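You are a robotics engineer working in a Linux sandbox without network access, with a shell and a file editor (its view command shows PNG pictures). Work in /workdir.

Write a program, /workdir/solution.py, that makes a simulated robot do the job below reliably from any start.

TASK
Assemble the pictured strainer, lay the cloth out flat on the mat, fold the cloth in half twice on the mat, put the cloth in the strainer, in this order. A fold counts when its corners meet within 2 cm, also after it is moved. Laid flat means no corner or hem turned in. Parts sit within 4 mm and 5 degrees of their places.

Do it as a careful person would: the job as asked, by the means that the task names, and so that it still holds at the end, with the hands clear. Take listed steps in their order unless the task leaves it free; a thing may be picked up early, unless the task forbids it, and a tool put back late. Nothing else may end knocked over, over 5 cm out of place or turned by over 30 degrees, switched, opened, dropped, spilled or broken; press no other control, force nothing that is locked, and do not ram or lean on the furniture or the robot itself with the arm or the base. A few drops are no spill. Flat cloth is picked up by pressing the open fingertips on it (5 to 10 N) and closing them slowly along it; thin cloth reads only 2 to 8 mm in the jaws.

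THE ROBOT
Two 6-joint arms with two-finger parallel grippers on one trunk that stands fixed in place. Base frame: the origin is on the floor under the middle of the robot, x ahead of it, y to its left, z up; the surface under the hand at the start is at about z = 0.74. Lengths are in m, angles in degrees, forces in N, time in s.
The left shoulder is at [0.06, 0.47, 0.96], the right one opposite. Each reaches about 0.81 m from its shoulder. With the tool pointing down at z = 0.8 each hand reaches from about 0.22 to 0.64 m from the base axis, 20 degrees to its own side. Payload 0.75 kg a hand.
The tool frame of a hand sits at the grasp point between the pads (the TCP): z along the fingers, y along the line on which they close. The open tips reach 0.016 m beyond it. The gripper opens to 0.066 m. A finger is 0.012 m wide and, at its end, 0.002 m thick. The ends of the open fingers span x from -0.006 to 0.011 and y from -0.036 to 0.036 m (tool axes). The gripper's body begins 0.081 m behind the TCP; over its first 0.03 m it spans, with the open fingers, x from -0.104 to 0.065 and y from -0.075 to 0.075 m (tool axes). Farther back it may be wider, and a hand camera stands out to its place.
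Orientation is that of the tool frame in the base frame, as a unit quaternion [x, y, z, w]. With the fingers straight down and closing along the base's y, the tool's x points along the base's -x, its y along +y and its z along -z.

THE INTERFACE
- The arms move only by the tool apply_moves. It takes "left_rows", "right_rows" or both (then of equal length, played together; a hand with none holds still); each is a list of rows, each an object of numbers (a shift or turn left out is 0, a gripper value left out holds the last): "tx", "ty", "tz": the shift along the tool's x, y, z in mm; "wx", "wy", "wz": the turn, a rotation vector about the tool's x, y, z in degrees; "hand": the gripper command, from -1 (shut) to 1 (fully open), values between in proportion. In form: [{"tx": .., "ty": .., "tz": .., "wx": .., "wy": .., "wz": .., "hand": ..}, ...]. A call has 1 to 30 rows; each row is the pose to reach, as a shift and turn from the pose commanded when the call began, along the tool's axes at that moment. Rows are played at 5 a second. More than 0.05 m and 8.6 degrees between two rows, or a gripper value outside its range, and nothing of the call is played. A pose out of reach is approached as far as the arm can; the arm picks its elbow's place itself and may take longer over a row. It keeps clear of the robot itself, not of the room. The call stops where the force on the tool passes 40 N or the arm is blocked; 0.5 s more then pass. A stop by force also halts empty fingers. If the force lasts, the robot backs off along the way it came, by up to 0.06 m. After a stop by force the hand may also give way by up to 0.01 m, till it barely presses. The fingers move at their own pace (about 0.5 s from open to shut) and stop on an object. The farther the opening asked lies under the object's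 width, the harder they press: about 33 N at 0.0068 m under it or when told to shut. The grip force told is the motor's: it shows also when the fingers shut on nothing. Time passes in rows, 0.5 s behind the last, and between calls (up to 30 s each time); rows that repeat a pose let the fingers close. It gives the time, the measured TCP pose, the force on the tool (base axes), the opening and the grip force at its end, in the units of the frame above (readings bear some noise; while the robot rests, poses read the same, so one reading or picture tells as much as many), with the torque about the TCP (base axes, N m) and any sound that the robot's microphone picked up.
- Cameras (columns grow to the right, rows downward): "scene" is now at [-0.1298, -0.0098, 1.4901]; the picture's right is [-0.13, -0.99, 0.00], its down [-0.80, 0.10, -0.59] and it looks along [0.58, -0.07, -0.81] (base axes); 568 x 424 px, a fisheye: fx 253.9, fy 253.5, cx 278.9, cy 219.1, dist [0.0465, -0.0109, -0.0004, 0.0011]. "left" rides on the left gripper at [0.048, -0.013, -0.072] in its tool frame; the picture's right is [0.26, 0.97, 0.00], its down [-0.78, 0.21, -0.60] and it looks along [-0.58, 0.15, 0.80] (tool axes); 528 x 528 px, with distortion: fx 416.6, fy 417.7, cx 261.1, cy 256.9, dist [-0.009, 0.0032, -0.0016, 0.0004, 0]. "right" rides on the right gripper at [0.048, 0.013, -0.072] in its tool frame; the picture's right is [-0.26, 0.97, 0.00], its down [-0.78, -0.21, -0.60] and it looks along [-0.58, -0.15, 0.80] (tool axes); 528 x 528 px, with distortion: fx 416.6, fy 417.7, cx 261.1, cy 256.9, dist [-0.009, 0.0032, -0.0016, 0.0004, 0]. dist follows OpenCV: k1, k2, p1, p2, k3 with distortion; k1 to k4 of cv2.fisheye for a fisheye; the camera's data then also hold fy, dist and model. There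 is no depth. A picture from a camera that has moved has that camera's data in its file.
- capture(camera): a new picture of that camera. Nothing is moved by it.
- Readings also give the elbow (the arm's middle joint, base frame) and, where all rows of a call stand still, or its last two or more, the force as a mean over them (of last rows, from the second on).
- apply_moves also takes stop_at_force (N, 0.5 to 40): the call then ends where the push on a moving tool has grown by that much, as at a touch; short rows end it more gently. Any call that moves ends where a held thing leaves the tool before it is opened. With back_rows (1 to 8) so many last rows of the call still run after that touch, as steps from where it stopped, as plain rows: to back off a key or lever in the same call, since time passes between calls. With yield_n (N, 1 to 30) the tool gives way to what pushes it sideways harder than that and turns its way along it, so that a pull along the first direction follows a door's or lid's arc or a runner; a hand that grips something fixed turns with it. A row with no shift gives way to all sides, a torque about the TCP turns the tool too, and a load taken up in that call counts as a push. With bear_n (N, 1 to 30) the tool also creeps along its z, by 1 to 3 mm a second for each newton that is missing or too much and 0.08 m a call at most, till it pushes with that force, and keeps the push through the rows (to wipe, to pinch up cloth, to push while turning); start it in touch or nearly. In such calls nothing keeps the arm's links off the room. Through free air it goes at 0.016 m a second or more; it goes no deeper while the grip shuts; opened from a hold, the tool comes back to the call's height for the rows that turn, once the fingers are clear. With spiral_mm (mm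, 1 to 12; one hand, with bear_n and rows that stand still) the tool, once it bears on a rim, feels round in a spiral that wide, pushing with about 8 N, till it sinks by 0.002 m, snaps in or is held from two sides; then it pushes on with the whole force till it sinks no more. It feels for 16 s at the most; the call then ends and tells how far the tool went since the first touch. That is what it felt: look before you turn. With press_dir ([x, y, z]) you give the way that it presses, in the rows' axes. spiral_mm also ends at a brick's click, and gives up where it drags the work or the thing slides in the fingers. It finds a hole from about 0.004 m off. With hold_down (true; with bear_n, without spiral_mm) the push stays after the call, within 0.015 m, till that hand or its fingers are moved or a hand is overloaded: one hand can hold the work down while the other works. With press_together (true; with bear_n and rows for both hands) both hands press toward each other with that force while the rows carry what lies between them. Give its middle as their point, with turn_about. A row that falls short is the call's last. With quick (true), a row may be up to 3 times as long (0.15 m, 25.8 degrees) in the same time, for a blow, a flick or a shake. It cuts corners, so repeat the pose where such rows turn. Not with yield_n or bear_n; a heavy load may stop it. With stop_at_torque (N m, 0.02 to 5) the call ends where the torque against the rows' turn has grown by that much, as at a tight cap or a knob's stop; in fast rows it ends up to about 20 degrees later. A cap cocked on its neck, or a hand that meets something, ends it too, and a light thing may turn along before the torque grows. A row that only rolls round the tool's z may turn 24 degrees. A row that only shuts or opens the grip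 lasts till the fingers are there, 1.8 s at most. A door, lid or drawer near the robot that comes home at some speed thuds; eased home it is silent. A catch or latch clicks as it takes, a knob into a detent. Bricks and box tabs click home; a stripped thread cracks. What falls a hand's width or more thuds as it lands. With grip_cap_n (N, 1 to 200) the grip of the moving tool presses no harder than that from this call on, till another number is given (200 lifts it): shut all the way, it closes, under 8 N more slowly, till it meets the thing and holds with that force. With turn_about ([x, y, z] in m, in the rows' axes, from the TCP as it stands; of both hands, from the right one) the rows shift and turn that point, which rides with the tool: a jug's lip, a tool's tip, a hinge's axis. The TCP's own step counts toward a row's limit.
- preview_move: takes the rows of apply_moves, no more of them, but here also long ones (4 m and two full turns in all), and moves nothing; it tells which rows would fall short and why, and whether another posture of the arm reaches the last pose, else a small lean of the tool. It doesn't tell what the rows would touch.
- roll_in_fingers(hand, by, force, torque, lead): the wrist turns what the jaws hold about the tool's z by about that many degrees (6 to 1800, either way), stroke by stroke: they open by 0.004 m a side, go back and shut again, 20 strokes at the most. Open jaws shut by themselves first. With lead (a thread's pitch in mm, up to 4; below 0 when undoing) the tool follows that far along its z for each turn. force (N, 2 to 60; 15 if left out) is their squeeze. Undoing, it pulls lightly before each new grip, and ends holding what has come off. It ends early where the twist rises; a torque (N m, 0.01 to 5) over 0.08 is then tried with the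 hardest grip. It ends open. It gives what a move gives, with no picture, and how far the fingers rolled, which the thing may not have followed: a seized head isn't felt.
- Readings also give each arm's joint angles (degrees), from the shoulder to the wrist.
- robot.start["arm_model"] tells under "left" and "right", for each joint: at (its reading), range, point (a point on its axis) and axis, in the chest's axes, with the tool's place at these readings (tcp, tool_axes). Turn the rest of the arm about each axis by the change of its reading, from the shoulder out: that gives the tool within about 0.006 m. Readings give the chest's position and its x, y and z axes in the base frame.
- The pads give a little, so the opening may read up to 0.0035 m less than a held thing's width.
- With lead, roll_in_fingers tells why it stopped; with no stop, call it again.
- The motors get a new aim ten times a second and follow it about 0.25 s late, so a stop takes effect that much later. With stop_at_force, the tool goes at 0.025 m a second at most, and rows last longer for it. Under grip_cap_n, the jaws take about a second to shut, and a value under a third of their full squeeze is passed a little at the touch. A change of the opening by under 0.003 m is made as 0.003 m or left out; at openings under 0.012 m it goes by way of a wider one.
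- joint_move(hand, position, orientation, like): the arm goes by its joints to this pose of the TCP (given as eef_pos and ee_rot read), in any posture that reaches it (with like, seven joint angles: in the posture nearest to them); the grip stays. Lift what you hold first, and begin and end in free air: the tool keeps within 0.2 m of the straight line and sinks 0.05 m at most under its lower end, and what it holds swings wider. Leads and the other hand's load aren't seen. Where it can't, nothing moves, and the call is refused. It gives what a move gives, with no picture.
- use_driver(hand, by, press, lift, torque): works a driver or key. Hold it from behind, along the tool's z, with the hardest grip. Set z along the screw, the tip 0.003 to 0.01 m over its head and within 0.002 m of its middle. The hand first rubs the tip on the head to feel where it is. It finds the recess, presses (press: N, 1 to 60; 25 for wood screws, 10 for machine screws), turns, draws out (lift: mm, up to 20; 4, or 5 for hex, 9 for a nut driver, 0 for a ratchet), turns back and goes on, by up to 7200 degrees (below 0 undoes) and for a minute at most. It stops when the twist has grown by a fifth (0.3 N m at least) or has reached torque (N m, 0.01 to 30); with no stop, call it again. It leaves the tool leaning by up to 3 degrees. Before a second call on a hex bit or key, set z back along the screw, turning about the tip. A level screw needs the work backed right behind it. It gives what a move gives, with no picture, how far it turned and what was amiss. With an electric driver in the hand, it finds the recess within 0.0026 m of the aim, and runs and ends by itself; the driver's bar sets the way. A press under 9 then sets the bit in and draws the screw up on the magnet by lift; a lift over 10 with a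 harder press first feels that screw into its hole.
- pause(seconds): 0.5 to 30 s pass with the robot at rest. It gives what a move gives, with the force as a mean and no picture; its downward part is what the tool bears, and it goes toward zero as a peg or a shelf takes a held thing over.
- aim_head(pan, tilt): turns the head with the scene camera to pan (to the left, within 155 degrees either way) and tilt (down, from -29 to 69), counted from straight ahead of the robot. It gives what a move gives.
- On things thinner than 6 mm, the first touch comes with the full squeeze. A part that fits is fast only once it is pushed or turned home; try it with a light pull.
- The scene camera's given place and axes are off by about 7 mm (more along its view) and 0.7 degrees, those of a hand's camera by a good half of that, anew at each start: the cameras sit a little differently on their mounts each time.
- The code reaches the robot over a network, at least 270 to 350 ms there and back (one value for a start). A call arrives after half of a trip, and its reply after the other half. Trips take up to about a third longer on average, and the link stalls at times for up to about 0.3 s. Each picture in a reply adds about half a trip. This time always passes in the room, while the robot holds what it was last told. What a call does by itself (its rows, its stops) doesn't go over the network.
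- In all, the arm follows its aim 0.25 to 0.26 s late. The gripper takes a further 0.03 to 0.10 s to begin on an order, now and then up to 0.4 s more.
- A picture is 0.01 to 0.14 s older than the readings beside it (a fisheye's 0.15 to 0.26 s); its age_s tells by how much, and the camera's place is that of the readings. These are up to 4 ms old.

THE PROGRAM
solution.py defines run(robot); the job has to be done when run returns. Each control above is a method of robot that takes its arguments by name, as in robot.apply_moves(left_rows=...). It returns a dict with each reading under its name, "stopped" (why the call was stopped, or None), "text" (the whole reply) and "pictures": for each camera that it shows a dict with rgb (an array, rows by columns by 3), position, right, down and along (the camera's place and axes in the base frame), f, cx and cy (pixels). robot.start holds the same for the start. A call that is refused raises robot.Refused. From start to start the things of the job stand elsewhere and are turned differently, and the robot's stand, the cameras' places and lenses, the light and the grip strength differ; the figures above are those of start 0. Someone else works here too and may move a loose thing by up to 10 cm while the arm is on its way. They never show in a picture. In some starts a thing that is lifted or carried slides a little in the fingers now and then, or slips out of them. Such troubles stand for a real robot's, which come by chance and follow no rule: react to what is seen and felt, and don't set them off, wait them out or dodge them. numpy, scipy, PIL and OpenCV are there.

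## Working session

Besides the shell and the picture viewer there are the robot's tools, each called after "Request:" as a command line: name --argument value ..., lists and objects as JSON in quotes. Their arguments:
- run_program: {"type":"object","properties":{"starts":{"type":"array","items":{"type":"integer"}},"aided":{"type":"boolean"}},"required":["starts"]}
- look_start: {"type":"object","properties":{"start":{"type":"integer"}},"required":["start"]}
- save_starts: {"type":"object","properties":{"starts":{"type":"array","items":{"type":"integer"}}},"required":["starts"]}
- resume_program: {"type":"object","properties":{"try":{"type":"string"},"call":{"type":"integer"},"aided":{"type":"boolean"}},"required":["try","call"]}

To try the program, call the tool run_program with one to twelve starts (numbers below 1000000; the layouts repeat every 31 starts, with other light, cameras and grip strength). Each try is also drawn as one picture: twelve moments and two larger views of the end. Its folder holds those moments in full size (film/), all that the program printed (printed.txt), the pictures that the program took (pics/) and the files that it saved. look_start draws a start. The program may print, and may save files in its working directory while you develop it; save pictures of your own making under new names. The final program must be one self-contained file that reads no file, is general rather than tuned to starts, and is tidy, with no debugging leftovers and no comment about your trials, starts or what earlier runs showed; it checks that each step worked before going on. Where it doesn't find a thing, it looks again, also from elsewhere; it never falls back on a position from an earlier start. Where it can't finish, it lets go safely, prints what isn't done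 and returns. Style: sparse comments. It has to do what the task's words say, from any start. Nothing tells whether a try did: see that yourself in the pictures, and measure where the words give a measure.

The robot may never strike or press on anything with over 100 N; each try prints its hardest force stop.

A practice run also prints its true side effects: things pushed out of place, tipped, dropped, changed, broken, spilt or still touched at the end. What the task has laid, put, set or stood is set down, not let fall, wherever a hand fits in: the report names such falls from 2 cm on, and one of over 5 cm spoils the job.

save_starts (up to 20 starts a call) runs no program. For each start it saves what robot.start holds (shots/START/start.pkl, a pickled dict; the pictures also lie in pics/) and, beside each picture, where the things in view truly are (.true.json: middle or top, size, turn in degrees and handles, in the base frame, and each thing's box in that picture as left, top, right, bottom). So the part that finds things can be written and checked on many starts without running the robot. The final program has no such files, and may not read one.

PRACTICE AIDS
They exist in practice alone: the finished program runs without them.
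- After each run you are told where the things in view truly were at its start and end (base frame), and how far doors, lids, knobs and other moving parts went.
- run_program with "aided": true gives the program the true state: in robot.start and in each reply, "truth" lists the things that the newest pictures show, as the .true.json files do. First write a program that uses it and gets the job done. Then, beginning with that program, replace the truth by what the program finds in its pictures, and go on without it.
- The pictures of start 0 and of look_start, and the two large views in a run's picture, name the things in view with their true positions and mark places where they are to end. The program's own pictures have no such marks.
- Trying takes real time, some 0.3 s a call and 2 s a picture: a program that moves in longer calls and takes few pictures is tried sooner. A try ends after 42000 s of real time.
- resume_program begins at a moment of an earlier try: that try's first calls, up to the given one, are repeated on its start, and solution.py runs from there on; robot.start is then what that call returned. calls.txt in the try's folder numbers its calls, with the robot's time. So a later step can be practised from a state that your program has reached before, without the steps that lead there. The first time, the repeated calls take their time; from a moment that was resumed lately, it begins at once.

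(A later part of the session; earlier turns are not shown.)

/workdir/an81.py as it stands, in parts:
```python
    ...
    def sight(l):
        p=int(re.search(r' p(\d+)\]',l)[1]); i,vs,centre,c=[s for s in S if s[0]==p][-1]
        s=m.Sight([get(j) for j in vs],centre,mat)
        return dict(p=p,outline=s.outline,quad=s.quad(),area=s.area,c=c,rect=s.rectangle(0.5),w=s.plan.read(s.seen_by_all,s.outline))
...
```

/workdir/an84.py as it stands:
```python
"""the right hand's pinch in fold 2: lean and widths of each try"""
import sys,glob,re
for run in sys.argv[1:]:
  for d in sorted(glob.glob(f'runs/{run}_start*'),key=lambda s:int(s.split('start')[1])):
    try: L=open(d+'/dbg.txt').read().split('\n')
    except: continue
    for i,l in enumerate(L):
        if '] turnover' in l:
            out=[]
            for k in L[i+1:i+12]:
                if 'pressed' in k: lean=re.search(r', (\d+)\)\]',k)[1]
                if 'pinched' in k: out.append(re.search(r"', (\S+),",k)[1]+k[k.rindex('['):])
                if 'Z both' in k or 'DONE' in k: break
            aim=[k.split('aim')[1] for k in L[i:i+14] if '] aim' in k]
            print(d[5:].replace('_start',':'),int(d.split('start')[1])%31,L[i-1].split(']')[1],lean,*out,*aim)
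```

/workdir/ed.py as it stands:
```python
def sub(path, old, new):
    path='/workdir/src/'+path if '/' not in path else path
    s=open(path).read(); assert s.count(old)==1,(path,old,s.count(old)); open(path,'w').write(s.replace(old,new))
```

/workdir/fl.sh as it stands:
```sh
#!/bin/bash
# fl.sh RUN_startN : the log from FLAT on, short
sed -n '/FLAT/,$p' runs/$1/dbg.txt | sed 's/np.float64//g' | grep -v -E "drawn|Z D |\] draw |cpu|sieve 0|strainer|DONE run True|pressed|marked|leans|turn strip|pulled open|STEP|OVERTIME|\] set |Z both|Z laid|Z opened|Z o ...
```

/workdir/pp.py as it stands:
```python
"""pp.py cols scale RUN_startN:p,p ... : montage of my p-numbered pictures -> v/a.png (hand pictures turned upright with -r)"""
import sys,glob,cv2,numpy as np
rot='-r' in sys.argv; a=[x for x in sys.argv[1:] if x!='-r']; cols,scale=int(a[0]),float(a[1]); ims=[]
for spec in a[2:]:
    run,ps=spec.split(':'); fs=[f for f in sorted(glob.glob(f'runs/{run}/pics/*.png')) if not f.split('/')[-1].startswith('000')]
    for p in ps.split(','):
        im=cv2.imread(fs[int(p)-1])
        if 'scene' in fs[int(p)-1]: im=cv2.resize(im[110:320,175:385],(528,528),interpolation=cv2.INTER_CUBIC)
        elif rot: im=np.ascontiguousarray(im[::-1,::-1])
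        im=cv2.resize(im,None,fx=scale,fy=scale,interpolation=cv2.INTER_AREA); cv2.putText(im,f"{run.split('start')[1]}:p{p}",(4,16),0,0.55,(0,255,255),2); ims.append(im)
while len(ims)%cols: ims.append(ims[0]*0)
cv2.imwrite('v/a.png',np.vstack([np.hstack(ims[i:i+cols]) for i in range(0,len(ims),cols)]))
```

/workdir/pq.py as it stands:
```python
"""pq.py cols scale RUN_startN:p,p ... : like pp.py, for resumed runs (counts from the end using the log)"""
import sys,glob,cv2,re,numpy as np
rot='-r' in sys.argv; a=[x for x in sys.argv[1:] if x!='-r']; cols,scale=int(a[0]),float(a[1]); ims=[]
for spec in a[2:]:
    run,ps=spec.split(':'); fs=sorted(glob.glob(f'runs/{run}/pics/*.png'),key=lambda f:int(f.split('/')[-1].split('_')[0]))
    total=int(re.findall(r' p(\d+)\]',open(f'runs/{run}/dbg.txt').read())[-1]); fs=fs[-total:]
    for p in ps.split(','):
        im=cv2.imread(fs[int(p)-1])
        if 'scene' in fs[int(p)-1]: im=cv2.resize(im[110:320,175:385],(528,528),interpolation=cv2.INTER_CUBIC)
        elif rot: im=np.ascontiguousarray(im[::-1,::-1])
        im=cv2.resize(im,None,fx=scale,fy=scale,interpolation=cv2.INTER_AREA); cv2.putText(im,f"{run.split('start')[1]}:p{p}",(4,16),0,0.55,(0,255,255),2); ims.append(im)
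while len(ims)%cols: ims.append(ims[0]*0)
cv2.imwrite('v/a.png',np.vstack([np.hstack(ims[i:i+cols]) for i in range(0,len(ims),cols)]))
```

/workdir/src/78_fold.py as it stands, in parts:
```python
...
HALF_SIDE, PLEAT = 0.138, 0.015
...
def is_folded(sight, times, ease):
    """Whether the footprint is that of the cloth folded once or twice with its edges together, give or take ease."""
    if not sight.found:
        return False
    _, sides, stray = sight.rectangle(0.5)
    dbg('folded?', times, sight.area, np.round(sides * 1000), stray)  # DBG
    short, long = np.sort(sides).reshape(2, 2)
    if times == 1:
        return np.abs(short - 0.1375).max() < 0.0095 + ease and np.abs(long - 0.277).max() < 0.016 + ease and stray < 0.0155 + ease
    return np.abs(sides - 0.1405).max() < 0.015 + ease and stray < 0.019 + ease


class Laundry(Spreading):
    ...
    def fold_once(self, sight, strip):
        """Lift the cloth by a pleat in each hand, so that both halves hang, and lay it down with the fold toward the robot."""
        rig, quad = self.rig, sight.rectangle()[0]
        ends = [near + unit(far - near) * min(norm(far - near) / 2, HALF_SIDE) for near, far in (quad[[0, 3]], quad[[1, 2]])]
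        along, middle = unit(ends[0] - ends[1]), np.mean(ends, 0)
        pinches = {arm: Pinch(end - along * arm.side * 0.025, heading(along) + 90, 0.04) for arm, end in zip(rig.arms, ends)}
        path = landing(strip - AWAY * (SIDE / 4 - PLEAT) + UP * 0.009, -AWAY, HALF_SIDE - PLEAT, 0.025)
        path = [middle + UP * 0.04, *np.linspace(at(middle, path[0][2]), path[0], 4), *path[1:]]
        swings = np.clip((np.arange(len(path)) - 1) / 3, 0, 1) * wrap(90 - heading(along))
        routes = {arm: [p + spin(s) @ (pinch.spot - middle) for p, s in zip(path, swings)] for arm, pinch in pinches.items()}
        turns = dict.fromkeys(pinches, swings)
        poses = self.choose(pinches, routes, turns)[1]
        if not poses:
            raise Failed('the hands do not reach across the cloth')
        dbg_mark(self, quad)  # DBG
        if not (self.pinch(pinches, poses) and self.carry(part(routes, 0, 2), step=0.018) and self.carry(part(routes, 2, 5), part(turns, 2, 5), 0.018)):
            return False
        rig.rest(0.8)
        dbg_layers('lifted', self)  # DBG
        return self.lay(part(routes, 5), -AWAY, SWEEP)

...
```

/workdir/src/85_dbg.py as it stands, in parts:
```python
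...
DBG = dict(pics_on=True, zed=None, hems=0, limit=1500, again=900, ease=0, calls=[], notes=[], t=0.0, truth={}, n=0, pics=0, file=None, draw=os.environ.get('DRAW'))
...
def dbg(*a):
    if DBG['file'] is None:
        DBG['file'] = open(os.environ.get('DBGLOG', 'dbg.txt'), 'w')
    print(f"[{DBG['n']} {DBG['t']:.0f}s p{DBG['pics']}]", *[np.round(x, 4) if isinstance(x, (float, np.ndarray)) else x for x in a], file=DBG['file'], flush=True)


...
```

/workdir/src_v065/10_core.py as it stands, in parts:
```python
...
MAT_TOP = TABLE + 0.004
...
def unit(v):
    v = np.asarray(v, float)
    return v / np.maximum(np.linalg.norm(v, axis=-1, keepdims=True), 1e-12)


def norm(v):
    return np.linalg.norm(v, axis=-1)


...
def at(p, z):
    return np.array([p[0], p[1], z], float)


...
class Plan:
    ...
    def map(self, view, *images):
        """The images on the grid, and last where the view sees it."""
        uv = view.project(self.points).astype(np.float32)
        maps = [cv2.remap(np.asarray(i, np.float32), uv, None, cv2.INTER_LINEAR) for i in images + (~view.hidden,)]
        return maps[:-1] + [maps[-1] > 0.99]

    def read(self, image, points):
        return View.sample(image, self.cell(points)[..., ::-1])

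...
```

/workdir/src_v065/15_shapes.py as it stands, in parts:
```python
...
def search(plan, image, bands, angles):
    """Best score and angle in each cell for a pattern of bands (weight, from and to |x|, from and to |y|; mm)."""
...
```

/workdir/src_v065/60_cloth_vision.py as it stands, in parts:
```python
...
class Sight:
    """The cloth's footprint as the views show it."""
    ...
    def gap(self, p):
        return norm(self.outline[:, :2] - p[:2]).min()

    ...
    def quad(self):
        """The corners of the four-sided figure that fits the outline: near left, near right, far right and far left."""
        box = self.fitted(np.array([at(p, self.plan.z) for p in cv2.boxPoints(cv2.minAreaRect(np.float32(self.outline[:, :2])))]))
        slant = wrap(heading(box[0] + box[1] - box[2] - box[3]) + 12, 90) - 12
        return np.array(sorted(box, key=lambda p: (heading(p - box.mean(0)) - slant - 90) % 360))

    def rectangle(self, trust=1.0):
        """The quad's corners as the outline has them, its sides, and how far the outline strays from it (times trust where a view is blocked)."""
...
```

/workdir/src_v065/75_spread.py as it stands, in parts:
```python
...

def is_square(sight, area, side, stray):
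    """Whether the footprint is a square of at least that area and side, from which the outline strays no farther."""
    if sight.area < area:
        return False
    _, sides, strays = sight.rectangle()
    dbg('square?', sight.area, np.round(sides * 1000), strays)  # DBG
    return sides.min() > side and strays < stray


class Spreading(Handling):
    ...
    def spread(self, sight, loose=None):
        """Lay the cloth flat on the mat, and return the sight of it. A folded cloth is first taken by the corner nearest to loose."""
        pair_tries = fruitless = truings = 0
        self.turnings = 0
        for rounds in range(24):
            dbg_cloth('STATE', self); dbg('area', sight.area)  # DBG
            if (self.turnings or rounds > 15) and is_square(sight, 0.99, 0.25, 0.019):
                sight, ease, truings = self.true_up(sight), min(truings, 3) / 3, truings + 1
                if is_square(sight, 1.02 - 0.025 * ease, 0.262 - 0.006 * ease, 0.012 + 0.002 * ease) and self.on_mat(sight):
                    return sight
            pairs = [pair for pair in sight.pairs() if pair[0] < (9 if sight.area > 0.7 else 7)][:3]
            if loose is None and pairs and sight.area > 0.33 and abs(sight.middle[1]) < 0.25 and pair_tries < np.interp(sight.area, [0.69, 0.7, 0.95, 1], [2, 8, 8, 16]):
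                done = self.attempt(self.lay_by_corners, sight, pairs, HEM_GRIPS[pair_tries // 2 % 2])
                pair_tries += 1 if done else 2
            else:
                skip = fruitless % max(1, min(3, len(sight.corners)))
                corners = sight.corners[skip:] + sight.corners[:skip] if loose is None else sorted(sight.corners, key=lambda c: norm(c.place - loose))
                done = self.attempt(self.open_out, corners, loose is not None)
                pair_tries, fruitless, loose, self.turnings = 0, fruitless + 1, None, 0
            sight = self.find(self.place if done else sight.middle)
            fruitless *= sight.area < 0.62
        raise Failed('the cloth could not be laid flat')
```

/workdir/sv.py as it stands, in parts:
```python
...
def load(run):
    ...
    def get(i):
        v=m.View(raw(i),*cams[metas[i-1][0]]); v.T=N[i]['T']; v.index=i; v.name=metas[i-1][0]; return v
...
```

```bash
cd /workdir && grep -n "on mat\|rolls\|held\|gripped\|inspect" runs/068_start186/dbg.txt | cut -c1-330; cat src/70_cloth.py
```

```text
7:[14 363s p6] on mat 0.97215843 [ 0.3678 -0.0271  0.74  ] 0.0
8:[14 363s p6] rolls [(np.float32(0.09246643), array([ 0.3678, -0.0271,  0.76  ]), np.float64(89.54163376389533)), (np.float32(0.074971944), array([ 0.3688, -0.0414,  0.752 ]), np.float64(89.08326752779068)), (np.float32(0.07585223), array([ 0.3688, -0.0169,  0.752 ]), np.float64(89.31245064584301))]
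12:[21 381s p6] gripped 0.015 [ 0.1  0.2  0.8  0.1 -0.  -0.1]
14:[27 391s p8] held 0.9779 [-1.   1.2  0.7  0.3 -0.2 -0.1]
23:[41 408s p10] inspect 0.9524 [ 1.3 -1.2 -0.2  0.1 -2.5  0.2] 0.0022


# ---------------------------------------------------------------- handling the cloth

PRESS = 6.0
EMPTY = 0.0007
FIRM = 0.0014
STROKE = 0.036
LEANS = np.array([np.zeros(3)] + [toward(way) * size for size in range(4, 62, 4) for way in range(0, 360, 30)])
# The open fingertips close along a heading and meet at the spot, while the hand slides that way by so much.
# Slack is how far the heading may be changed; another try is made so much farther along it.
Pinch = collections.namedtuple('Pinch', 'spot closing opening slide slack creep press', defaults=(0, 0, 0, PRESS))
# Letting go: the hands' lean, how far they open, how far they then sweep on, and how far they rise while opening.
Release = collections.namedtuple('Release', 'lean opening sweep lift')
PLAIN, LOW, SWEEP = Release(0, 0.03, 0, 0), Release(0, 0.04, 0, -0.007), Release(30, 0.016, 0.028, 0.005)


def upright(T):
    """A tool's lean, as a rotation vector in degrees, and its orientation without it."""
    lean = unit(np.cross(T[:3, 2], UP)) * np.degrees(np.arccos(min(1, -T[2, 2])))
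    return lean, turn(-np.radians(lean)) @ T[:3, :3]


def pairings(options):
    """Choices of one (cost, poses...) for each arm in which the arms keep apart: their costs and first poses, cheapest first."""
    for choice in sorted(itertools.product(*options.values()), key=lambda c: sum(option[0] for option in c)):
        poses = {arm: option[1] for arm, option in zip(options, choice)}
        if len(choice) == 1 or (all(hand_gap(A, B) > 0.011 for A, B in zip(choice[0][1:], choice[1][1:]))
                                and arm_gap({arm: arm.reach(T, margin=-3) for arm, T in poses.items()}) > 0.008):
            yield sum(option[0] for option in choice), poses


def together(options):
    return next(pairings(options), (np.inf, None))


def part(routes, first, end=None):
    return {arm: route[first:end] for arm, route in routes.items()}


def stage(routes, index):
    return {arm: route[index] for arm, route in routes.items()}


def standing(point, R, opening):
    """The pose in which the lowest edge of the fingertips is as high as the point below their middle."""
    return pose(point + UP * (0.006 * abs(R[2, 0]) + opening / 2 * abs(R[2, 1])) - R[:, 2] * TIP, R)


class Handling:
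    """Looking at, pinching, carrying and releasing cloth with one hand or both."""

    def __init__(self, rig, mat, sieve):
        self.rig, self.mat = rig, mat
        self.middle = mat[:3, 3]
        self.note_strainer(sieve)

    def note_strainer(self, sieve):
        dish = sieve @ inverse(SIEVE_SEAT)
        self.sieve = sieve
        self.obstacles = [(DISH, dish), (SIEVE, sieve)] + [(RAIL, dish @ seat) for seat in RAIL_SEATS]

    def ground(self, p):
        if square_distance(self.sieve, p) < 0.101:
            return self.sieve[2, 3] + MESH_HEIGHT
        return MAT_TOP if square_distance(self.mat, p) < MAT_HALF else TABLE

    def crowding(self, T):
        """A cost for a hand close to the strainer, the table or what stands behind the mat; infinite if too close."""
        body = apply(T, HAND.points)
        low = body[body[:, 2] < 0.85]
        room = body[body[:, 0] > 0.22, 2].min(initial=1) - MAT_TOP + 0.005
        if len(low):
            room = min([room] + [shape.distance(S, low) for shape, S in self.obstacles])
        behind = body[body[:, 1] < self.middle[1] + 0.3] - self.middle
        beyond = (behind[:, 0] - MAT_HALF - 0.15 * behind[:, 2]).max(initial=0)
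        return np.inf if room < 0.003 else 100 * (max(0, 0.012 - room) + beyond)

    # ------------------------------------------------------------ looking

    def viewpoints(self, arm, centre, radius, yaws):
        """Costs and poses from which the hand camera sees a circle on the table, steeply and whole."""
        marks = centre + np.array([toward(way) * radius * size for way in range(0, 360, 30) for size in (0.6, 1)])
        found = []
        for yaw, lean, row in itertools.product(yaws, range(-18, 31, 6), (-0.2, -0.1, 0)):
            T = arm.viewpoint(centre, tool_down(yaw, lean), 0.12 + 1.7 * radius, row)
            if T[2, 3] > SAFE_HEIGHT + 0.05 and arm.reach(T, margin=4) is not None:
                own = apply(inverse(T @ arm.mount), marks)
                seen = View.sample(~arm.fingers, own[:, :2] / own[:, 2:] * arm.lens[0] + arm.lens[1])
                found.append((lean / 20 + 10 * (1 - seen.mean()) + self.crowding(T), T))
        return sorted(found, key=lambda option: option[0])[:20]

    def look(self, centre, radius=0.19):
        """Two pictures of the cloth's place: one from each free hand, or both from the hand that gets there."""
        centre = at(centre, self.ground(centre))
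        options = {arm: self.viewpoints(arm, centre, radius, arm.bearing(centre) * np.array([1, 0.6, 0.2]))
                   for arm in self.rig.arms if arm not in self.rig.holding}
        options = {arm: found for arm, found in options.items() if found}
        if len(options) == 2 and abs(centre[1]) < 0.2 and together(options)[1]:
            self.rig.go(together(options)[1])
            return Sight([self.rig.look(arm) for arm in options], centre, self.mat)
        views = []
        for arm in sorted(options, key=lambda arm: options[arm][0][0] - arm.side * centre[1] * 10)[:1]:
            turned = [] if self.rig.holding else -arm.side * np.array([55, 43])
            for found in (options[arm], self.viewpoints(arm, centre, radius, turned)):
                for _, T in found[:1]:
                    self.rig.go({arm: T})
                    views.append(self.rig.look(arm))
        if not views:
            raise Failed('no hand camera gets to see the cloth')
        return Sight(views, centre, self.mat)

    def find(self, guess=None, radius=0.19):
        """A sight of the whole cloth."""
        def places():
            if guess is not None:
                yield guess
            self.rig.park()
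            yield from cloth_places(self.rig.look())
            yield from (self.middle + [dx, dy, 0] for dx, dy in ((0.08, 0.33), (0, 0), (-0.05, -0.325), (0, 0.55)))

        for place in places():
            with contextlib.suppress(Failed):
                sight = self.look(place, radius)
                if sight.found and not sight.whole:
                    sight = self.look(sight.middle, 0.22)
                if sight.found:
                    return sight
        raise Failed('the cloth was not found')

    # ------------------------------------------------------------ planning

    def grips(self, arm, pinch, flip):
        """Costs and tool poses for the pinch, with the hand camera on one side of the closing line."""
        found, others = [], [other.tool(other.goal) for other in self.rig.holding]
        for swerve, lean in itertools.product(np.arange(-pinch.slack, pinch.slack + 1, 15), range(-44, 45, 4)):
            closing = pinch.closing + swerve
            end = standing(at(pinch.spot, self.ground(pinch.spot)), tool_down(closing + flip, lean), pinch.opening)
            T = shifted(end, -toward(pinch.closing) * pinch.slide)
            if all(arm.reach(S, margin=2) is not None for S in (T, backed(T, 0.05), end)) and all(hand_gap(T, S) > 0.015 for S in others):
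                cost = abs(swerve) / 15 + abs(lean) / 20 + abs(wrap(closing + flip - arm.bearing(pinch.spot))) / 120 + self.crowding(T)
                found += [(cost, T, end)] * bool(cost < np.inf and self.crowding(end) < np.inf)
        return found

    def holds(self, arm, point, before, swing, lean):
        """Costs and poses with the fingertips at point that follow the pose before, turned by swing and leaned as wanted."""
        leaned, R = upright(before)
        roll = arm.reach(before, margin=-3)[5]
        twists = (0, 9, -9) if abs(roll) > 2.6 else (0,)
        costs = norm(LEANS - lean) / 10 + (norm(LEANS - leaned) / 12) ** 2
        for i, twist in itertools.product(np.argsort(costs), twists):
            S = turn(np.radians(LEANS[i])) @ spin(swing + twist) @ R
            T = pose(point - S[:, 2] * TIP, S)
            joints = arm.reach(T, margin=2)
            if joints is not None and abs(joints[5] - roll) < 2.8 and self.crowding(T) < 2:
                yield costs[i] + abs(twist) / 10, T, nudged(before, difference(T, before) / 2)

    def plan(self, poses, routes, turns=None, lean=0):
        """Cost and routes of poses that take the fingertips through the points, turning them about the vertical by so many degrees."""
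        begin = {arm: arm.reach(T, margin=-3) for arm, T in poses.items()}
        if any(q is None for q in begin.values()):
            return np.inf, None
        total, legs = 0, []
        for i in range(len(next(iter(routes.values())))):
            for count in (1, 20, 90):
                cost, leg = together({arm: list(itertools.islice(self.holds(
                    arm, np.array(routes[arm][i], float), T, np.diff(turns[arm], prepend=0)[i] if turns else 0, lean), count))
                    for arm, T in poses.items()})
                if leg:
                    break
            else:
                dbg('no leg', i, [routes[arm][i] for arm in routes]) if os.environ.get('LEGS') else None  # DBG
                return np.inf, None
            total, poses, legs = total + cost, leg, legs + [leg]
        planned = {arm: [leg[arm] for leg in legs] for arm in poses}
        try:
            self.rig.lines(planned, 0.03, begin)
        except Failed:
            return np.inf, None
        return total / len(legs), planned

    def choose(self, pinches, routes=None, turns=None):
        """The cost and the poses of the best way to make the pinches and then follow the routes."""
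        options = {(arm, flip): self.grips(arm, pinch, flip) for arm, pinch in pinches.items() for flip in (90, -90)}
        best = np.inf, None
        for flips in itertools.product((90, -90), repeat=len(pinches)):
            for cost, poses in itertools.islice(pairings({arm: options[arm, flip] for arm, flip in zip(pinches, flips)}), 0, 12, 4):
                if cost < best[0] and self.way_up(poses):
                    cost += self.plan(poses, routes, turns)[0] if routes else 0
                    best = min(best, (cost, poses), key=lambda b: b[0])
                    if cost < np.inf:
                        break
        return best

    # ------------------------------------------------------------ touching

    def way_up(self, poses, sweep=np.zeros(3)):
        """Routes that take the hands from these poses, after a level sweep, up to a safe height."""
        routes = {}
        for arm, T in poses.items():
            p, back = tips(T) + sweep, at(-T[:3, 2], 0)
            routes[arm] = [p, p + back * 0.02 + UP * 0.035, at(p + back * 0.06, max(SAFE_HEIGHT, p[2] + 0.06))][0 if sweep.any() else 1:]
        return self.plan(poses, routes)[1]

    def come_down(self, poses, ends, openings):
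        """Bring the hands from above, the way they would leave the poses, to the ends; a hand that has no part makes room."""
        rig, above = self.rig, self.way_up(poses)
        if not above:
            raise Failed('the hands do not get down to the cloth')
        if len(poses) + len(rig.holding) == 1:
            rig.park(rig.other(*poses))
        rig.go(stage(above, -1), openings)
        return rig.follow({arm: [above[arm][0], T] for arm, T in ends.items()}, 0.025)

    def pinch(self, pinches, poses, least=FIRM, tries=3, most=FULL_OPEN):
        """Come down on the cloth and pinch it; a hand that gets too little tries again, wider. True if every hand holds some.

        A hand that reads more than most has caught several layers: it tries again, narrower.
        """
        rig, arms = self.rig, list(poses)
        self.come_down(poses, {arm: backed(T, 0.016) for arm, T in poses.items()}, {arm: pinches[arm].opening for arm in arms})
        rig.holding += arms
        for left in reversed(range(tries)):
            if rig.stopped or not self.gather(pinches, poses):
                return False
            if max(arm.width for arm in arms) > most:
                wider, most = -0.012, FULL_OPEN
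            else:
                wider, arms = 0.012, [arm for arm in arms if arm.width < least]
            if not arms or not left:
                break
            pinches = {arm: pinches[arm]._replace(spot=pinches[arm].spot + toward(pinches[arm].closing) * pinches[arm].creep,
                                                  opening=min(pinches[arm].opening + wider, FULL_OPEN)) for arm in arms}
            poses = {arm: shifted(poses[arm], toward(pinches[arm].closing) * pinches[arm].creep) for arm in arms}
            rig.follow({arm: [shifted(arm.tool(arm.goal), UP * 0.004)] for arm in arms}, widths=dict.fromkeys(arms, 0.02))
            rig.follow({arm: [backed(T, 0.016)] for arm, T in poses.items()}, 0.008, widths={arm: pinches[arm].opening for arm in arms})
        return self.has_cloth()

    def smooth(self, strokes, height):
        """Stroke outward over a corner with each shut hand, at that height, press it down and draw it on by the stroke's slide."""
        rig, begin = self.rig, self.choose({arm: stroke._replace(slide=stroke.slide + STROKE) for arm, stroke in strokes.items()})[1]
        if not begin:
            raise Failed('the hands do not reach the cloth\'s corners')
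        poses = {arm: shifted(T, toward(strokes[arm].closing) * STROKE) for arm, T in begin.items()}
        done = self.come_down(begin, {arm: shifted(T, UP * (height + 0.008)) for arm, T in begin.items()}, 0.0)
        rig.settle(list(poses), 0.002, 1, 2)
        done = done and rig.follow({arm: [shifted(T, UP * height) for T in (begin[arm], poses[arm])] for arm in poses}, 0.007) and self.gather(strokes, poses)
        self.withdraw(list(poses))
        return done

    def smooth_singly(self, stroke, height):
        arm = min(self.rig.arms, key=lambda arm: self.choose({arm: stroke._replace(slide=STROKE)})[0])
        return self.smooth({arm: stroke}, height)

    def drag(self, routes, opening):
        """Press the fingertips on the cloth at the first poses and draw it through the others, making up for the arms' lag."""
        rig, arms, begin = self.rig, list(routes), stage(routes, 0)
        done = self.come_down(begin, {arm: shifted(T, UP * 0.016) for arm, T in begin.items()}, opening)
        rig.settle(arms, 0.002, 1, 2)
        lead = dict.fromkeys(arms, np.zeros(3))
        for i in [*range(len(routes[arms[0]])), -1]:
            poses = stage(routes, i)
            done = done and rig.follow({arm: [shifted(T, lead[arm])] for arm, T in poses.items()}, 0.008, forces=dict.fromkeys(arms, -4.5 * UP))
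            lead = {arm: np.clip(lead[arm] + 0.5 * at(tips(T) - tips(arm.tool()), 0), -0.015, 0.015) for arm, T in poses.items()}
            dbg('drawn', i, [(mm(tips(arm.tool()) - tips(T)).tolist(), last_force(arm)) for arm, T in poses.items()]); dbg_layers('D', self)  # DBG
        rig.follow({arm: [shifted(arm.tool(), UP * z) for z in (0.002, 0.02)] for arm in arms}, 0.01)
        self.withdraw(arms)
        return done

    def draw(self, spots, middles, swings):
        """Draw the cloth with a shut hand on each spot, so that its middle passes through the points, turned by the swings."""
        pinches = {arm: Pinch(spot, heading(spot - middles[0]), 0, slack=90) for arm, spot in spots.items()}
        points = {arm: [at(p + spin(s) @ (spot - middles[0]), MAT_TOP + 0.008) for p, s in zip(middles[1:], swings[1:])] for arm, spot in spots.items()}
        turns = dict.fromkeys(spots, swings[1:])
        poses = self.choose(pinches, points, turns)[1]
        if not poses:
            raise Failed('the hands do not reach across the cloth')
        routes = self.plan(poses, points, turns)[1]
        dbg('draw', [[int(norm(upright(T)[0])) for T in [poses[arm]] + route] for arm, route in routes.items()])  # DBG
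        return self.drag({arm: [standing(at(tips(T), MAT_TOP + 0.002), T[:3, :3], 0.004) for T in [poses[arm]] + route] for arm, route in routes.items()}, 0.0)

    def gather(self, pinches, poses):
        """Press the open fingertips down and close them slowly."""
        rig, arms = self.rig, list(poses)
        rig.settle(arms, 0.002, 1, 2)
        if not rig.follow({arm: [shifted(T, -UP * 0.001)] for arm, T in poses.items()}, 0.006):
            return False
        rig.play({arm: [arm.goal] * 2 for arm in arms}, None, {arm: np.outer([0.5, 1], -pinches[arm].press * UP) for arm in arms})
        dbg('pressed', [(arm.name, mm(difference(arm.tool(), T)), last_force(arm), np.round(T[:3, 0], 1), int(norm(upright(T)[0]))) for arm, T in poses.items()])  # DBG
        shares = np.linspace(0, 1, 6)[1:]
        slides = {arm: toward(pinches[arm].closing) * pinches[arm].slide for arm in arms}
        routes = {arm: [shifted(T, slides[arm] * s) for s in shares] for arm, T in poses.items()}
        forces = {arm: 50 * slides[arm] - pinches[arm].press * UP for arm in arms}
        widths = {arm: pinch.opening * (1 - shares) for arm, pinch in pinches.items()}
        done = rig.play(rig.lines(routes, 0.05), widths, forces)
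        if not done and 'left the tool' in rig.stopped:
            # A first wrinkle that slips from between the fingers ends the call early.
            done = rig.follow(part(routes, -1), widths={arm: widths[arm][-1] for arm in arms}, forces=forces)
        dbg('pinched', [(arm.name, arm.width, mm(difference(arm.tool(), routes[arm][-1]))[:3]) for arm in arms], [round(pinches[arm].opening * 1000) for arm in arms])  # DBG
        return done

    def has_cloth(self):
        return not self.rig.stopped and all(arm.width > EMPTY for arm in self.rig.holding)

    def held_at(self):
        return {arm: tips(arm.tool(arm.goal)) for arm in self.rig.holding}

    def carry(self, routes, turns=None, step=0.025, lean=0):
        """Take the fingertips through the routes. True if the cloth is still held at the end."""
        planned = self.plan({arm: arm.tool(arm.goal) for arm in routes}, routes, turns, lean)[1]
        if not planned:
            raise Failed('the hands do not reach the cloth\'s place')
        self.rig.follow(planned, step)
        return self.has_cloth()

    def release(self, style=PLAIN, way=np.zeros(3), keep=()):
        """Open while the hands move along way, which unrolls the pinched hem, and rise. The arms in keep hold on."""
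        rig = self.rig
        poses, rig.holding = {arm: arm.tool(arm.goal) for arm in rig.holding if arm not in keep}, list(keep)
        way = way * (style.sweep > 0)
        ends = self.plan(poses, {arm: [tips(T) + way * style.opening / 2 + UP * style.lift] for arm, T in poses.items()})[1]
        paths = rig.lines({arm: [nudged(T, difference(ends[arm][0] if ends else T, T) * s) for s in (1 / 3, 2 / 3, 1)] for arm, T in poses.items()}, 0.05)
        rig.play(paths, {arm: np.linspace(0, style.opening, len(path) + 1)[1:] for arm, path in paths.items()})
        self.withdraw(list(poses), way * style.sweep)

    def withdraw(self, arms, sweep=np.zeros(3)):
        poses = {arm: arm.tool(arm.goal) for arm in arms}
        straight = {arm: [shifted(T, UP * 0.1)] for arm, T in poses.items()}
        self.rig.follow(self.way_up(poses, sweep) or self.way_up(poses) or straight, 0.018)

    def put_down(self):
        """Lower whatever the hands still hold, and let go."""
        points = self.held_at()
        with contextlib.suppress(Failed):
            if max(p[2] for p in points.values()) > MAT_TOP + 0.03:
                low = {arm: np.clip(at(p, 0), self.middle + [-0.12, -0.12, 0.02], self.middle + [0.1, 0.35, 0.02]) for arm, p in points.items()}
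                self.carry({arm: [at(low[arm], p[2]), low[arm]] for arm, p in points.items()})
        self.release()

    def attempt(self, step, *arguments):
        """Run a step; what it leaves in the hands is put down. True if it came to its end."""
        done = False
        dbg_time(); dbg('STEP', step.__name__)  # DBG
        with contextlib.suppress(Failed, self.rig.robot.Refused):
            step = dbg_trouble(step)  # DBG
            done = step(*arguments)
        if self.rig.holding:
            self.put_down()
        dbg('DONE', step.__name__, done, dbg_widths(self))  # DBG
        return done
```

```bash
cd /workdir && python3 build.py src/90_main.py && cat > an87.py <<'E'
"""per-corner gap at every SQUARED sight against the truth"""
import sv,sys,re,glob,pickle,os,numpy as np
m=sv.m; m.dbg=lambda *a:None; m.dbg_sight=lambda s:None; norm,unit=m.norm,m.unit
np.set_printoptions(suppress=True,precision=0,linewidth=250,formatter={'float':lambda x:'%3.0f'%x})
for run in sys.argv[1:]:
  for d in sorted(glob.glob(f'runs/{run}_start*')):
    try: L=open(d+'/dbg.txt').read().split('\n'); mat,get,S=sv.load(d[5:])
    except Exception as e: continue
    flats={re.search(r' p(\d+)\]',l)[1] for l in L if '] FLAT' in l}
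    for p in sorted({int(re.search(r' p(\d+)\]',l)[1]) for l in L if '] SQUARED' in l or '] diagonal' in l}):
        i,vs,centre,c=[s for s in S if s[0]==p][-1]
        s=m.Sight([get(j) for j in vs],centre,mat); q=s.quad()
        ids=[np.argmin(norm(c[:,:2]-x[:2])) for x in q]
        print(d[5:].replace('_start',':'),p,'F' if str(p) in flats else ' ','gap',np.array([s.gap(x)*1000 for x in q]),'true',norm(c[ids,:2]-q[:,:2])*1000,'z',(c[ids,2]-m.MAT_TOP)*1000,'stray %.0f'%(s.rectangle()[2]*1000),s.rectangle()[1]*1000)
E
python3 an87.py 065 062
```

```text
065:169 79   gap [  8   1   5   1] true [  7   5  41   4] z [ 16   6  29  10] stray 8 [260 278 278 269]
065:169 81   gap [  5   1   0   2] true [  5   5   7   4] z [ 16   5   6   1] stray 8 [261 278 281 270]
065:169 83 F gap [  2   1   4   1] true [  2   3   5   3] z [  9   5   1   1] stray 6 [269 279 279 274]
065:188 59   gap [  3   2   3   3] true [  8   1  12   9] z [  5   2  13  13] stray 8 [267 273 276 270]
065:188 61 F gap [  2   2   1   1] true [  6   1   7   4] z [  4   2  10   6] stray 6 [269 273 276 275]
065:189 82   gap [  6   6   2   1] true [  5   9  14  10] z [  6   1  16  14] stray 10 [273 277 277 277]
065:189 84 F gap [  3   5   4   2] true [  2   9   5   4] z [  5   1   9   9] stray 7 [273 273 278 277]
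065:190 78   gap [  4   3   3   2] true [  4   2   6  20] z [  1   7   7  14] stray 5 [274 273 279 279]
065:190 80 F gap [  3   1   1   1] true [  3   1   2  12] z [  1   6   3  11] stray 7 [274 272 278 280]
065:191 61   gap [  1   1   7   3] true [  2   1  19   9] z [  4   3  16   8] stray 8 [269 279 276 275]
065:191 65 F gap [  0   1   0   2] true [  1   1   9   3] z [  1   3  11   3] stray 4 [273 282 279 278]
065:195 75   gap [  1   5   3  16] true [  3   2  14  29] z [  4  12  20   1] stray 16 [270 279 276 275]
065:195 79   gap [  0   1   2  14] true [  1   1   4  28] z [  4   7  10   1] stray 14 [275 278 275 275]
065:195 83 F gap [  1   1   4  12] true [  3   2   3  29] z [  4   7  10   1] stray 12 [273 276 278 275]
065:218 59   gap [  3   2   0   5] true [  3   2  13  16] z [  2   3  15  15] stray 12 [275 275 277 276]
065:218 61 F gap [  1   1   3   5] true [  1   0   5   4] z [  1   3   3  10] stray 10 [276 275 279 278]
062:161 66   gap [  3   5   0   4] true [  3   4   4   5] z [  1   7   3   1] stray 7 [273 269 271 277]
062:161 70   gap [  2   4   1   4] true [  2   5   4   5] z [  1   5   3   1] stray 5 [278 270 274 278]
062:161 74 F gap [  2   2   0   3] true [  2   2   2   3] z [  1   6   3   1] stray 4 [275 271 274 277]
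062:162 58   gap [  5   3  14   2] true [  5   2  34  12] z [  4   2  13  21] stray 14 [270 272 274 270]
062:162 62   gap [  5   2   4   3] true [  4   2  12   7] z [  4   1  17   6] stray 7 [276 273 278 280]
062:162 64 F gap [  3   1   3   1] true [  3   2  11   6] z [  4   1  16   6] stray 9 [273 275 280 278]
062:162 105   gap [  7   2   1   9] true [  7   1   6  24] z [  9   9   8  15] stray 9 [274 279 276 271]
062:162 107 F gap [  4   1   1   3] true [  4   1   6  13] z [  8   9   5  16] stray 4 [274 280 280 273]
062:165 70   gap [  9   2   4   2] true [  8   3  15  10] z [ 13   3  14  12] stray 9 [274 279 274 276]
062:165 74 F gap [  9   1   1   1] true [  7   2  10   3] z [ 14   2  12   9] stray 9 [273 281 280 277]
062:165 121   gap [  8   3   3   9] true [  9   4  19  20] z [  1   5  16  16] stray 9 [271 278 275 276]
062:165 125 F gap [  5   2   1   6] true [  5   3  10  16] z [  1   3  13  16] stray 8 [274 278 277 277]
062:167 57   gap [  2   1   2   3] true [  3   2   1   5] z [  3   3   2   1] stray 5 [273 274 276 275]
062:167 61 F gap [  1   0   2   1] true [  2   2   1   3] z [  3   2   1   1] stray 4 [274 278 280 276]
062:168 60   gap [  3   2   1   5] true [  2   3  16  19] z [  5   1  19  16] stray 12 [271 277 278 277]
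062:168 62 F gap [  0   0   4   1] true [  2   2   7  12] z [  3   1  13  14] stray 11 [272 280 279 278]
062:168 93   gap [  3   2   5   9] true [  6   2  24  27] z [  4   1  19  18] stray 10 [265 274 278 276]
062:168 95   gap [  0   1   4   1] true [  6   2  11  18] z [  6   1  17  18] stray 13 [268 279 281 275]
062:168 97   gap [  3   2   4   3] true [  3   2  17  13] z [  1   6   9  15] stray 7 [274 275 275 270]
062:168 99 F gap [  1   1   5   2] true [  1   2  17   9] z [  1   4   9  15] stray 5 [274 278 278 273]
062:170 65   gap [  1   1   4   2] true [  1   2  17  14] z [  1   1  14  16] stray 10 [273 276 272 275]
062:170 69 F gap [  1   1   1   1] true [  1   2  14   8] z [  1   1  14   8] stray 4 [274 278 277 280]
062:170 89   gap [ 10   3   7   1] true [ 11   1  12   6] z [ 22   4   7  10] stray 10 [275 279 274 274]
062:170 93 F gap [  2   2   7   1] true [  7   1  12   5] z [ 13   4   6   4] stray 7 [277 280 277 275]
062:187 53   gap [  3   3   2   2] true [  4   3   2  20] z [  2   4   3  15] stray 4 [275 272 271 277]
062:187 57 F gap [  3   3   4   3] true [  5   2   7  12] z [  2   4   1  14] stray 4 [275 271 273 277]
062:187 77   gap [  0  13   5   8] true [  2  18   6  24] z [  4   9   5  15] stray 13 [276 277 272 275]
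062:187 79   gap [  0  13   5   1] true [  3  18   5  16] z [  3   9   1  17] stray 13 [277 279 277 276]
062:187 81   gap [  3   4   3   1] true [  2   4  13  12] z [  1  10   9  14] stray 6 [277 272 275 278]
062:187 83 F gap [  1   2   3   1] true [  1   2  13   8] z [  1   9   4  11] stray 6 [276 276 278 280]
062:187 102   gap [  2   1  17   2] true [  3   2  33  11] z [  1   3   1  15] stray 17 [272 276 278 274]
062:187 104   gap [  1   1  13   3] true [  2   2  33   7] z [  1   4   2  12] stray 13 [272 276 280 278]
062:187 110   gap [  3   1  15   3] true [  3   1  30  10] z [  1   5   2  16] stray 15 [273 278 279 271]
062:187 114   gap [  2   0  15   3] true [  1   1  30   7] z [  1   5   2  15] stray 15 [276 279 278 272]
```

```bash
cd /workdir && ./fl.sh 065_start189 | head -8; python3 an79.py 065; grep -n "marked" runs/065_start189/dbg.txt | cut -c1-200; python3 pq.py 4 0.8 065_start189:83,84,85,86
```

```text
[508 886s p84] FLAT open 0.99 top 0.757 [[308,140,5],[316,-122,1],[585,-126,9],[580,152,9]] sides [262 269 278 272]
[516 903s p85] pinched [('left',0.0023,array([0.2,0.7,0.9])),('right',0.0022,array([-0.5, 0.2, 1.6]))] [40,40]
[519 910s p85] Z lifted held [15,-10,-1] free [13,-23,29] h-f [9,268,1] h [240,147] z [24,53,39,40] most 284 [2.3,2.2]
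[526 924s p87] Z seen held [4,-12,9] free [-27,-24,1] h-f [2,270,-8] h [201,149] z [13,14,10,1] most 288 [66.0,65.9]
[526 924s p87] folded? 1 0.5373 [278. 134. 295. 139.] 0.0195
[526 924s p87] AGAIN 0
[526 924s p87] STATE open 0.52 top 0.758 [[485,155,1],[499,-109,13],[472,-133,14],[489,143,10]] sides [265  36 277  16]
[526 924s p87] area 0.5373
065:169 f [ -2   6] h [ -1   4] | al [  0  -0  -5   4] out [ -1   1   1 -12] z [  1   2   9  12] 17 | al [-11  -2   2   4] out [ 11   3  -3 -17] z12 33
065:188 f [  4  -1] h [  7   6] | al [ -2   2  -5   4] out [  1  -1   1 -14] z [  1   7   9  12] 19 | al [  0   4  -3  -0] out [  2   0  -0 -11] z 8 14
065:189 no fold 2
065:190 f [ -3   5] h [ -5 -13] | al [  3   3  -3  -4] out [ -3   3   3  -7] z [  1   5   7  11] 13 | al [  0   4  -0  -3] out [  2   2  -2 -11] z 9 15
065:191 f [  2  -0] h [  4   5] | al [ -1   1  -3   4] out [ -1   1   2 -10] z [  1   4  11  10] 13 | al [ -2   2  -3   2] out [  2   0  -0 -14] z13 18
065:195 f [  4  -4] h [ 27 -11] | al [  1   4 -28  -1] out [  2  -1  -8   1] z [  1   9   8   9] 33
065:218 f [ -3   1] h [ -2  -0] | al [  2  -1  -7   1] out [ -4  -2   7   2] z [  1   2   4   5] 14 | al [ -1   1   1  -1] out [  0  -2   2   0] z 8 6
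260:[510 889s p85] marked open 0.99 top 0.757 [[308, 140, 5], [316, -122, 1], [585, -126, 9], [580, 152, 9]] sides [262 269 278 272]
```

View /workdir/v/a.png

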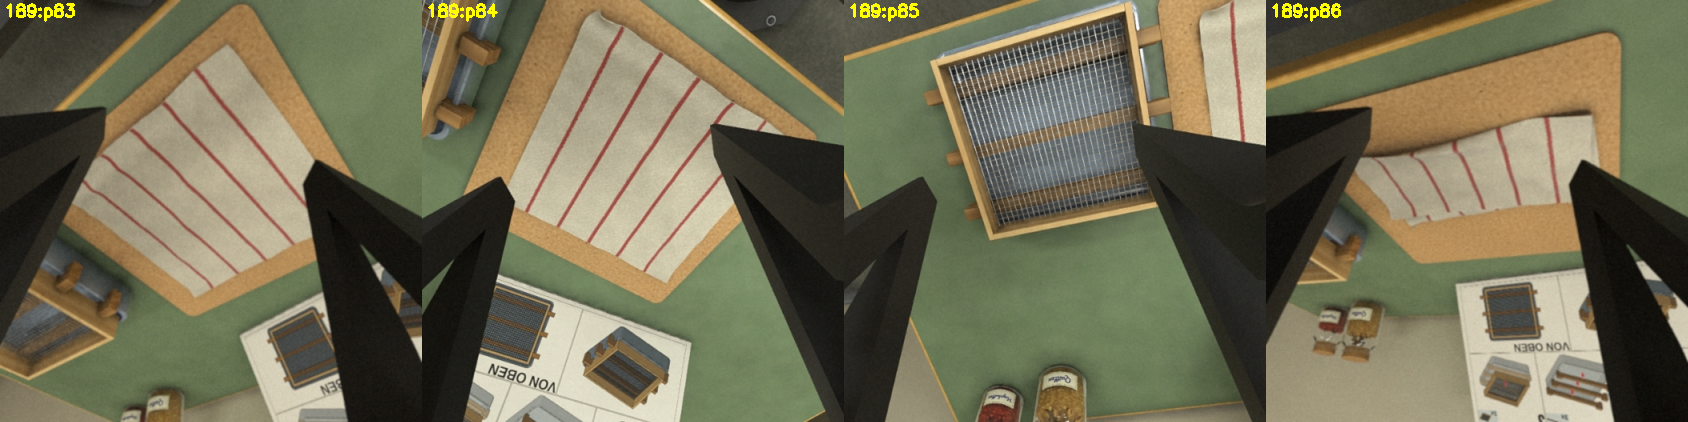

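```bash
cd /workdir && grep -n "edges = \|right: \[(end\|end = clamp\|right: \[(clamp\|points = arc" src_v062/78_fold.py src/78_fold.py | cut -c1-260; python3 an79.py 062; cat an79.py; python3 an84.py 065 | cut -c1-250
```

```text
src_v062/78_fold.py:270:        end = clamp + travel
src_v062/78_fold.py:273:        points = arc(at(spot, MAT_TOP + 0.013), at(spot + travel + out * 0.004, MAT_TOP + 0.014))
src_v062/78_fold.py:279:        edges = {left: [(end + along * (hem + 0.004) - out * 0.015, along, 1), (end + (along + out) * 0.015, out, 0.5)],
src_v062/78_fold.py:280:                 right: [(end + along * 0.01 - out * (width + 0.006), -out, 0.5)]}
src/78_fold.py:273:        end = clamp + travel - out * 0.004
src/78_fold.py:276:        points = arc(at(spot, MAT_TOP + 0.013), at(spot + travel, MAT_TOP + 0.014))
src/78_fold.py:282:        edges = {left: [(end + along * (hem + 0.003) - out * 0.011, along, 1), (end + along * 0.015 + out * 0.023, out, 0.5)],
src/78_fold.py:283:                 right: [(end + along * 0.01 - out * (width - 0.002), -out, 0.5)]}
062:161 f [  4   0] h [  2   7] | al [  2   6  -5  -2] out [ -2  -4  10   2] z [  1   9   6   8] 17 | al [  4   6  -5  -4] out [  0  -2   8  -0] z 9 14
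062:162 f [ -2  -4] h [ -6  -2] | al [ -4  -4   5   4] out [ -2  -0   9   0] z [  1   2   3  11] 14
062:162 f [ 12  16] h [  6  -8] | al [-14   2  -2   3] out [-14  -2   8   2] z [  1   1   1  14] 26 | al [-14   4   0   0] out [-10   0   5  -0] z16 22
062:165 f [  4  -5] h [ -1  -2] | al [ -2  -1   1   1] out [ -3  -6   7   3] z [  3   4   1  15] 14
062:165 f [ -4  -5] h [ -4  -8] | al [  3  -1   1  -3] out [ -4  -0   0   1] z [  1   2   4   5] 8 | al [  1  -1   1  -6] out [ -3  -2   2   3] z10 12
062:167 f [  0   4] h [  2   5] | al [  1   2  -4  -1] out [ -3  -2   6   2] z [  1   3   5   7] 11 | al [-24   4   1  -1] out [  1  -4   1  -1] z 6 28
062:168 f [ -0  -1] h [ -1  -6] | al [  4   2  -5  -2] out [ -6  -4  11   4] z [  2   3   1   8] 19
062:168 f [-15 -13] h [ -4  -5] | al [  9  -7   1  -1] out [  5  -4 -16   4] z [  1   8   5   7] 22 | al [ 11  -5   5  -5] out [  1  -1 -14   8] z 9 24
062:170 f [ -6  -6] h [ -6  -3] | al [  3  -1  -1   1] out [ -4  -3   3   4] z [  1   4   5   8] 11
062:170 f [-10  -2] h [ -1  -0] | al [  4   1  -1  -2] out [ -4  -2   3   2] z [  1   2  12  15] 16 | al [ -1   1   1  -9] out [ -0  -4   0   1] z12 16
062:187 f [ -4   7] h [  2  -6] | al [  2   0  -4  -0] out [-16 -15  15  15] z [  1   2   1   3] 31
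062:187 no fold 2
"""every pass: pair offsets before fold 2, layers after the pat, layers at the end"""
import sys,glob,numpy as np,re
from an62 import layers,rot,num
np.set_printoptions(suppress=True,precision=0,linewidth=250,formatter={'float':lambda x:'%3.0f'%x})
def Z(l):
    m=re.search(r'held (.*) free (.*) h-f (.*) h (.*) z (.*) most (\d+)',l)
    hd,fr,hf,h,z=[np.array(num(m[k])) for k in range(1,6)]
    c=np.array([-fr/2,fr/2,hf+hd/2,hf-hd/2]); return c,z,int(m[6])
for run in sys.argv[1:]:
  for d in sorted(glob.glob(f'runs/{run}_start*'),key=lambda s:int(s.split('start')[1])):
    try: L=open(d+'/dbg.txt').read().split('\n')
    except: continue
    F=[i for i,l in enumerate(L) if '] FLAT' in l]+[len(L)]
    for a,b in zip(F,F[1:]):
        P=L[a:b]; e=[i for i,l in enumerate(P) if 'AGAIN' in l]; P=P[:e[0]] if e else P
        t=[i for i,l in enumerate(P) if 'Z both' in l]
        if not t: print(d[5:].replace('_start',':'),'no fold 2'); continue
        H=num([l for l in P[:t[-1]] if '] pulled [' in l][-1])[-1]
        R=rot(H); c=Z(P[t[-1]])[0]@R.T; s0=Z([l for l in P[:t[-1]] if 'Z seen' in l][-1])[0]@R.T
        S=[l for l in P[t[-1]:] if 'Z seen' in l]
        if len(S)<2: continue
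        c2,z2,m2=Z(S[1]); c2=c2@R.T; c2-=np.median(c2,0)
        out=['f',(s0[1]-s0[0])[:2],'h',(s0[2]-s0[3])[:2],'| al',c2[:,0],'out',c2[:,1],'z',z2,m2]
        h=[i for i,l in enumerate(P) if 'Z hung' in l]
        E=[l for l in P[h[-1]:] if 'Z seen' in l] if h else []
        if E:
            c3,z3,m3=Z(E[-1]); c3=c3@rot(180).T; c3-=np.median(c3,0); out+=['| al',c3[:,0],'out',c3[:,1],'z%2d'%(z3.max()-58),m3]
        print(d[5:].replace('_start',':').ljust(7),*out)
065:169 14  hem 0.027 width 0.1145 19 0.0028[34]  [-5.  -1.5  3. ]
065:188 2  hem 0.027 width 0.1068 24 0.0016[34]  [0.  5.5 7.5]
065:190 4  hem 0.029 width 0.1124 19 0.0031[34]  [-1. -7.  6.]
065:191 5  hem 0.03 width 0.114 8 0.0055[34]  [-3.5 -2.5  2. ]
065:195 9  hem 0.0315 width 0.1179 4 0.0067[34]  [ 0.  -3.5  5. ]
065:218 1  hem 0.0275 width 0.1165 40 0.0035[34]  [-2.5 -6.5  3.5]
```

```bash
cd /workdir && python3 - <<'E'
from ed import sub
sub('78_fold.py',"end = clamp + travel - out * 0.004","end = clamp + travel")
sub('78_fold.py',"at(spot + travel, MAT_TOP + 0.014))","at(spot + travel + out * 0.004, MAT_TOP + 0.014))")
sub('78_fold.py',"- out * 0.011, along, 1), (end + along * 0.015 + out * 0.023, out, 0.5)]","- out * 0.015, along, 1), (end + along * 0.015 + out * 0.017, out, 0.5)]")
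sub('78_fold.py',"out * (width - 0.002)","out * (width + 0.004)")
sub('78_fold.py',"""        ends = [near + unit(far - near) * min(norm(far - near) / 2, HALF_SIDE) for near, far in (quad[[0, 3]], quad[[1, 2]])]
""","""        # The lower half gets a little more, which it loses when its corner is clamped.
        ends = [near + unit(far - near) * (min(norm(far - near) / 2, HALF_SIDE) + more) for near, far, more in zip(quad[:2], quad[:1:-1], (0.003, 0.001))]
""")
sub('78_fold.py',"np.abs(short - 0.1375).max() < 0.0095","np.abs(short - 0.1385).max() < 0.0095")
sub('75_spread.py','''def is_square(sight, area, side, stray):
    """Whether the footprint is a square of at least that area and side, from which the outline strays no farther."""''','''def is_square(sight, area, side, stray, blunt=1):
    """Whether the footprint is a square of at least that area and side, from whose sides and corners the outline strays no farther."""''')
sub('75_spread.py',"""np.round(sides * 1000), strays)  # DBG
    return sides.min() > side and strays < stray""","""np.round(sides * 1000), strays, [round(sight.gap(p) * 1000) for p in sight.quad()])  # DBG
    return sides.min() > side and strays < stray and max(map(sight.gap, sight.quad())) < blunt""")
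sub('75_spread.py',"0.012 + 0.002 * ease) and","0.012 + 0.002 * ease, 0.0075 + 0.002 * ease) and")
E
python3 build.py src/90_main.py && sh dd.sh two 2>&1 | tail -8; cp -r src src_v069
```

```text
0.05 two_n True rows 177 cpu 1.2 {'jump': 0.189, 'gap': 0.045}
0.05 two_back False rows 86 cpu 0.5 {'jump': 0.204, 'gap': 0.01}
0.1 two True rows 164 cpu 1.2 {'jump': 0.225, 'gap': 0.04}
0.1 two_l - rows 93 cpu 1.2 {'jump': 0.23, 'gap': 0.017}
0.1 two_r True rows 161 cpu 1.2 {'jump': 0.221, 'gap': 0.04}
0.1 two_f True rows 168 cpu 1.4 {'jump': 0.226, 'gap': 0.01}
0.1 two_n True rows 176 cpu 1.1 {'jump': 0.191, 'gap': 0.04}
0.1 two_back False rows 85 cpu 0.6 {'jump': 0.225, 'gap': 0.019}
```

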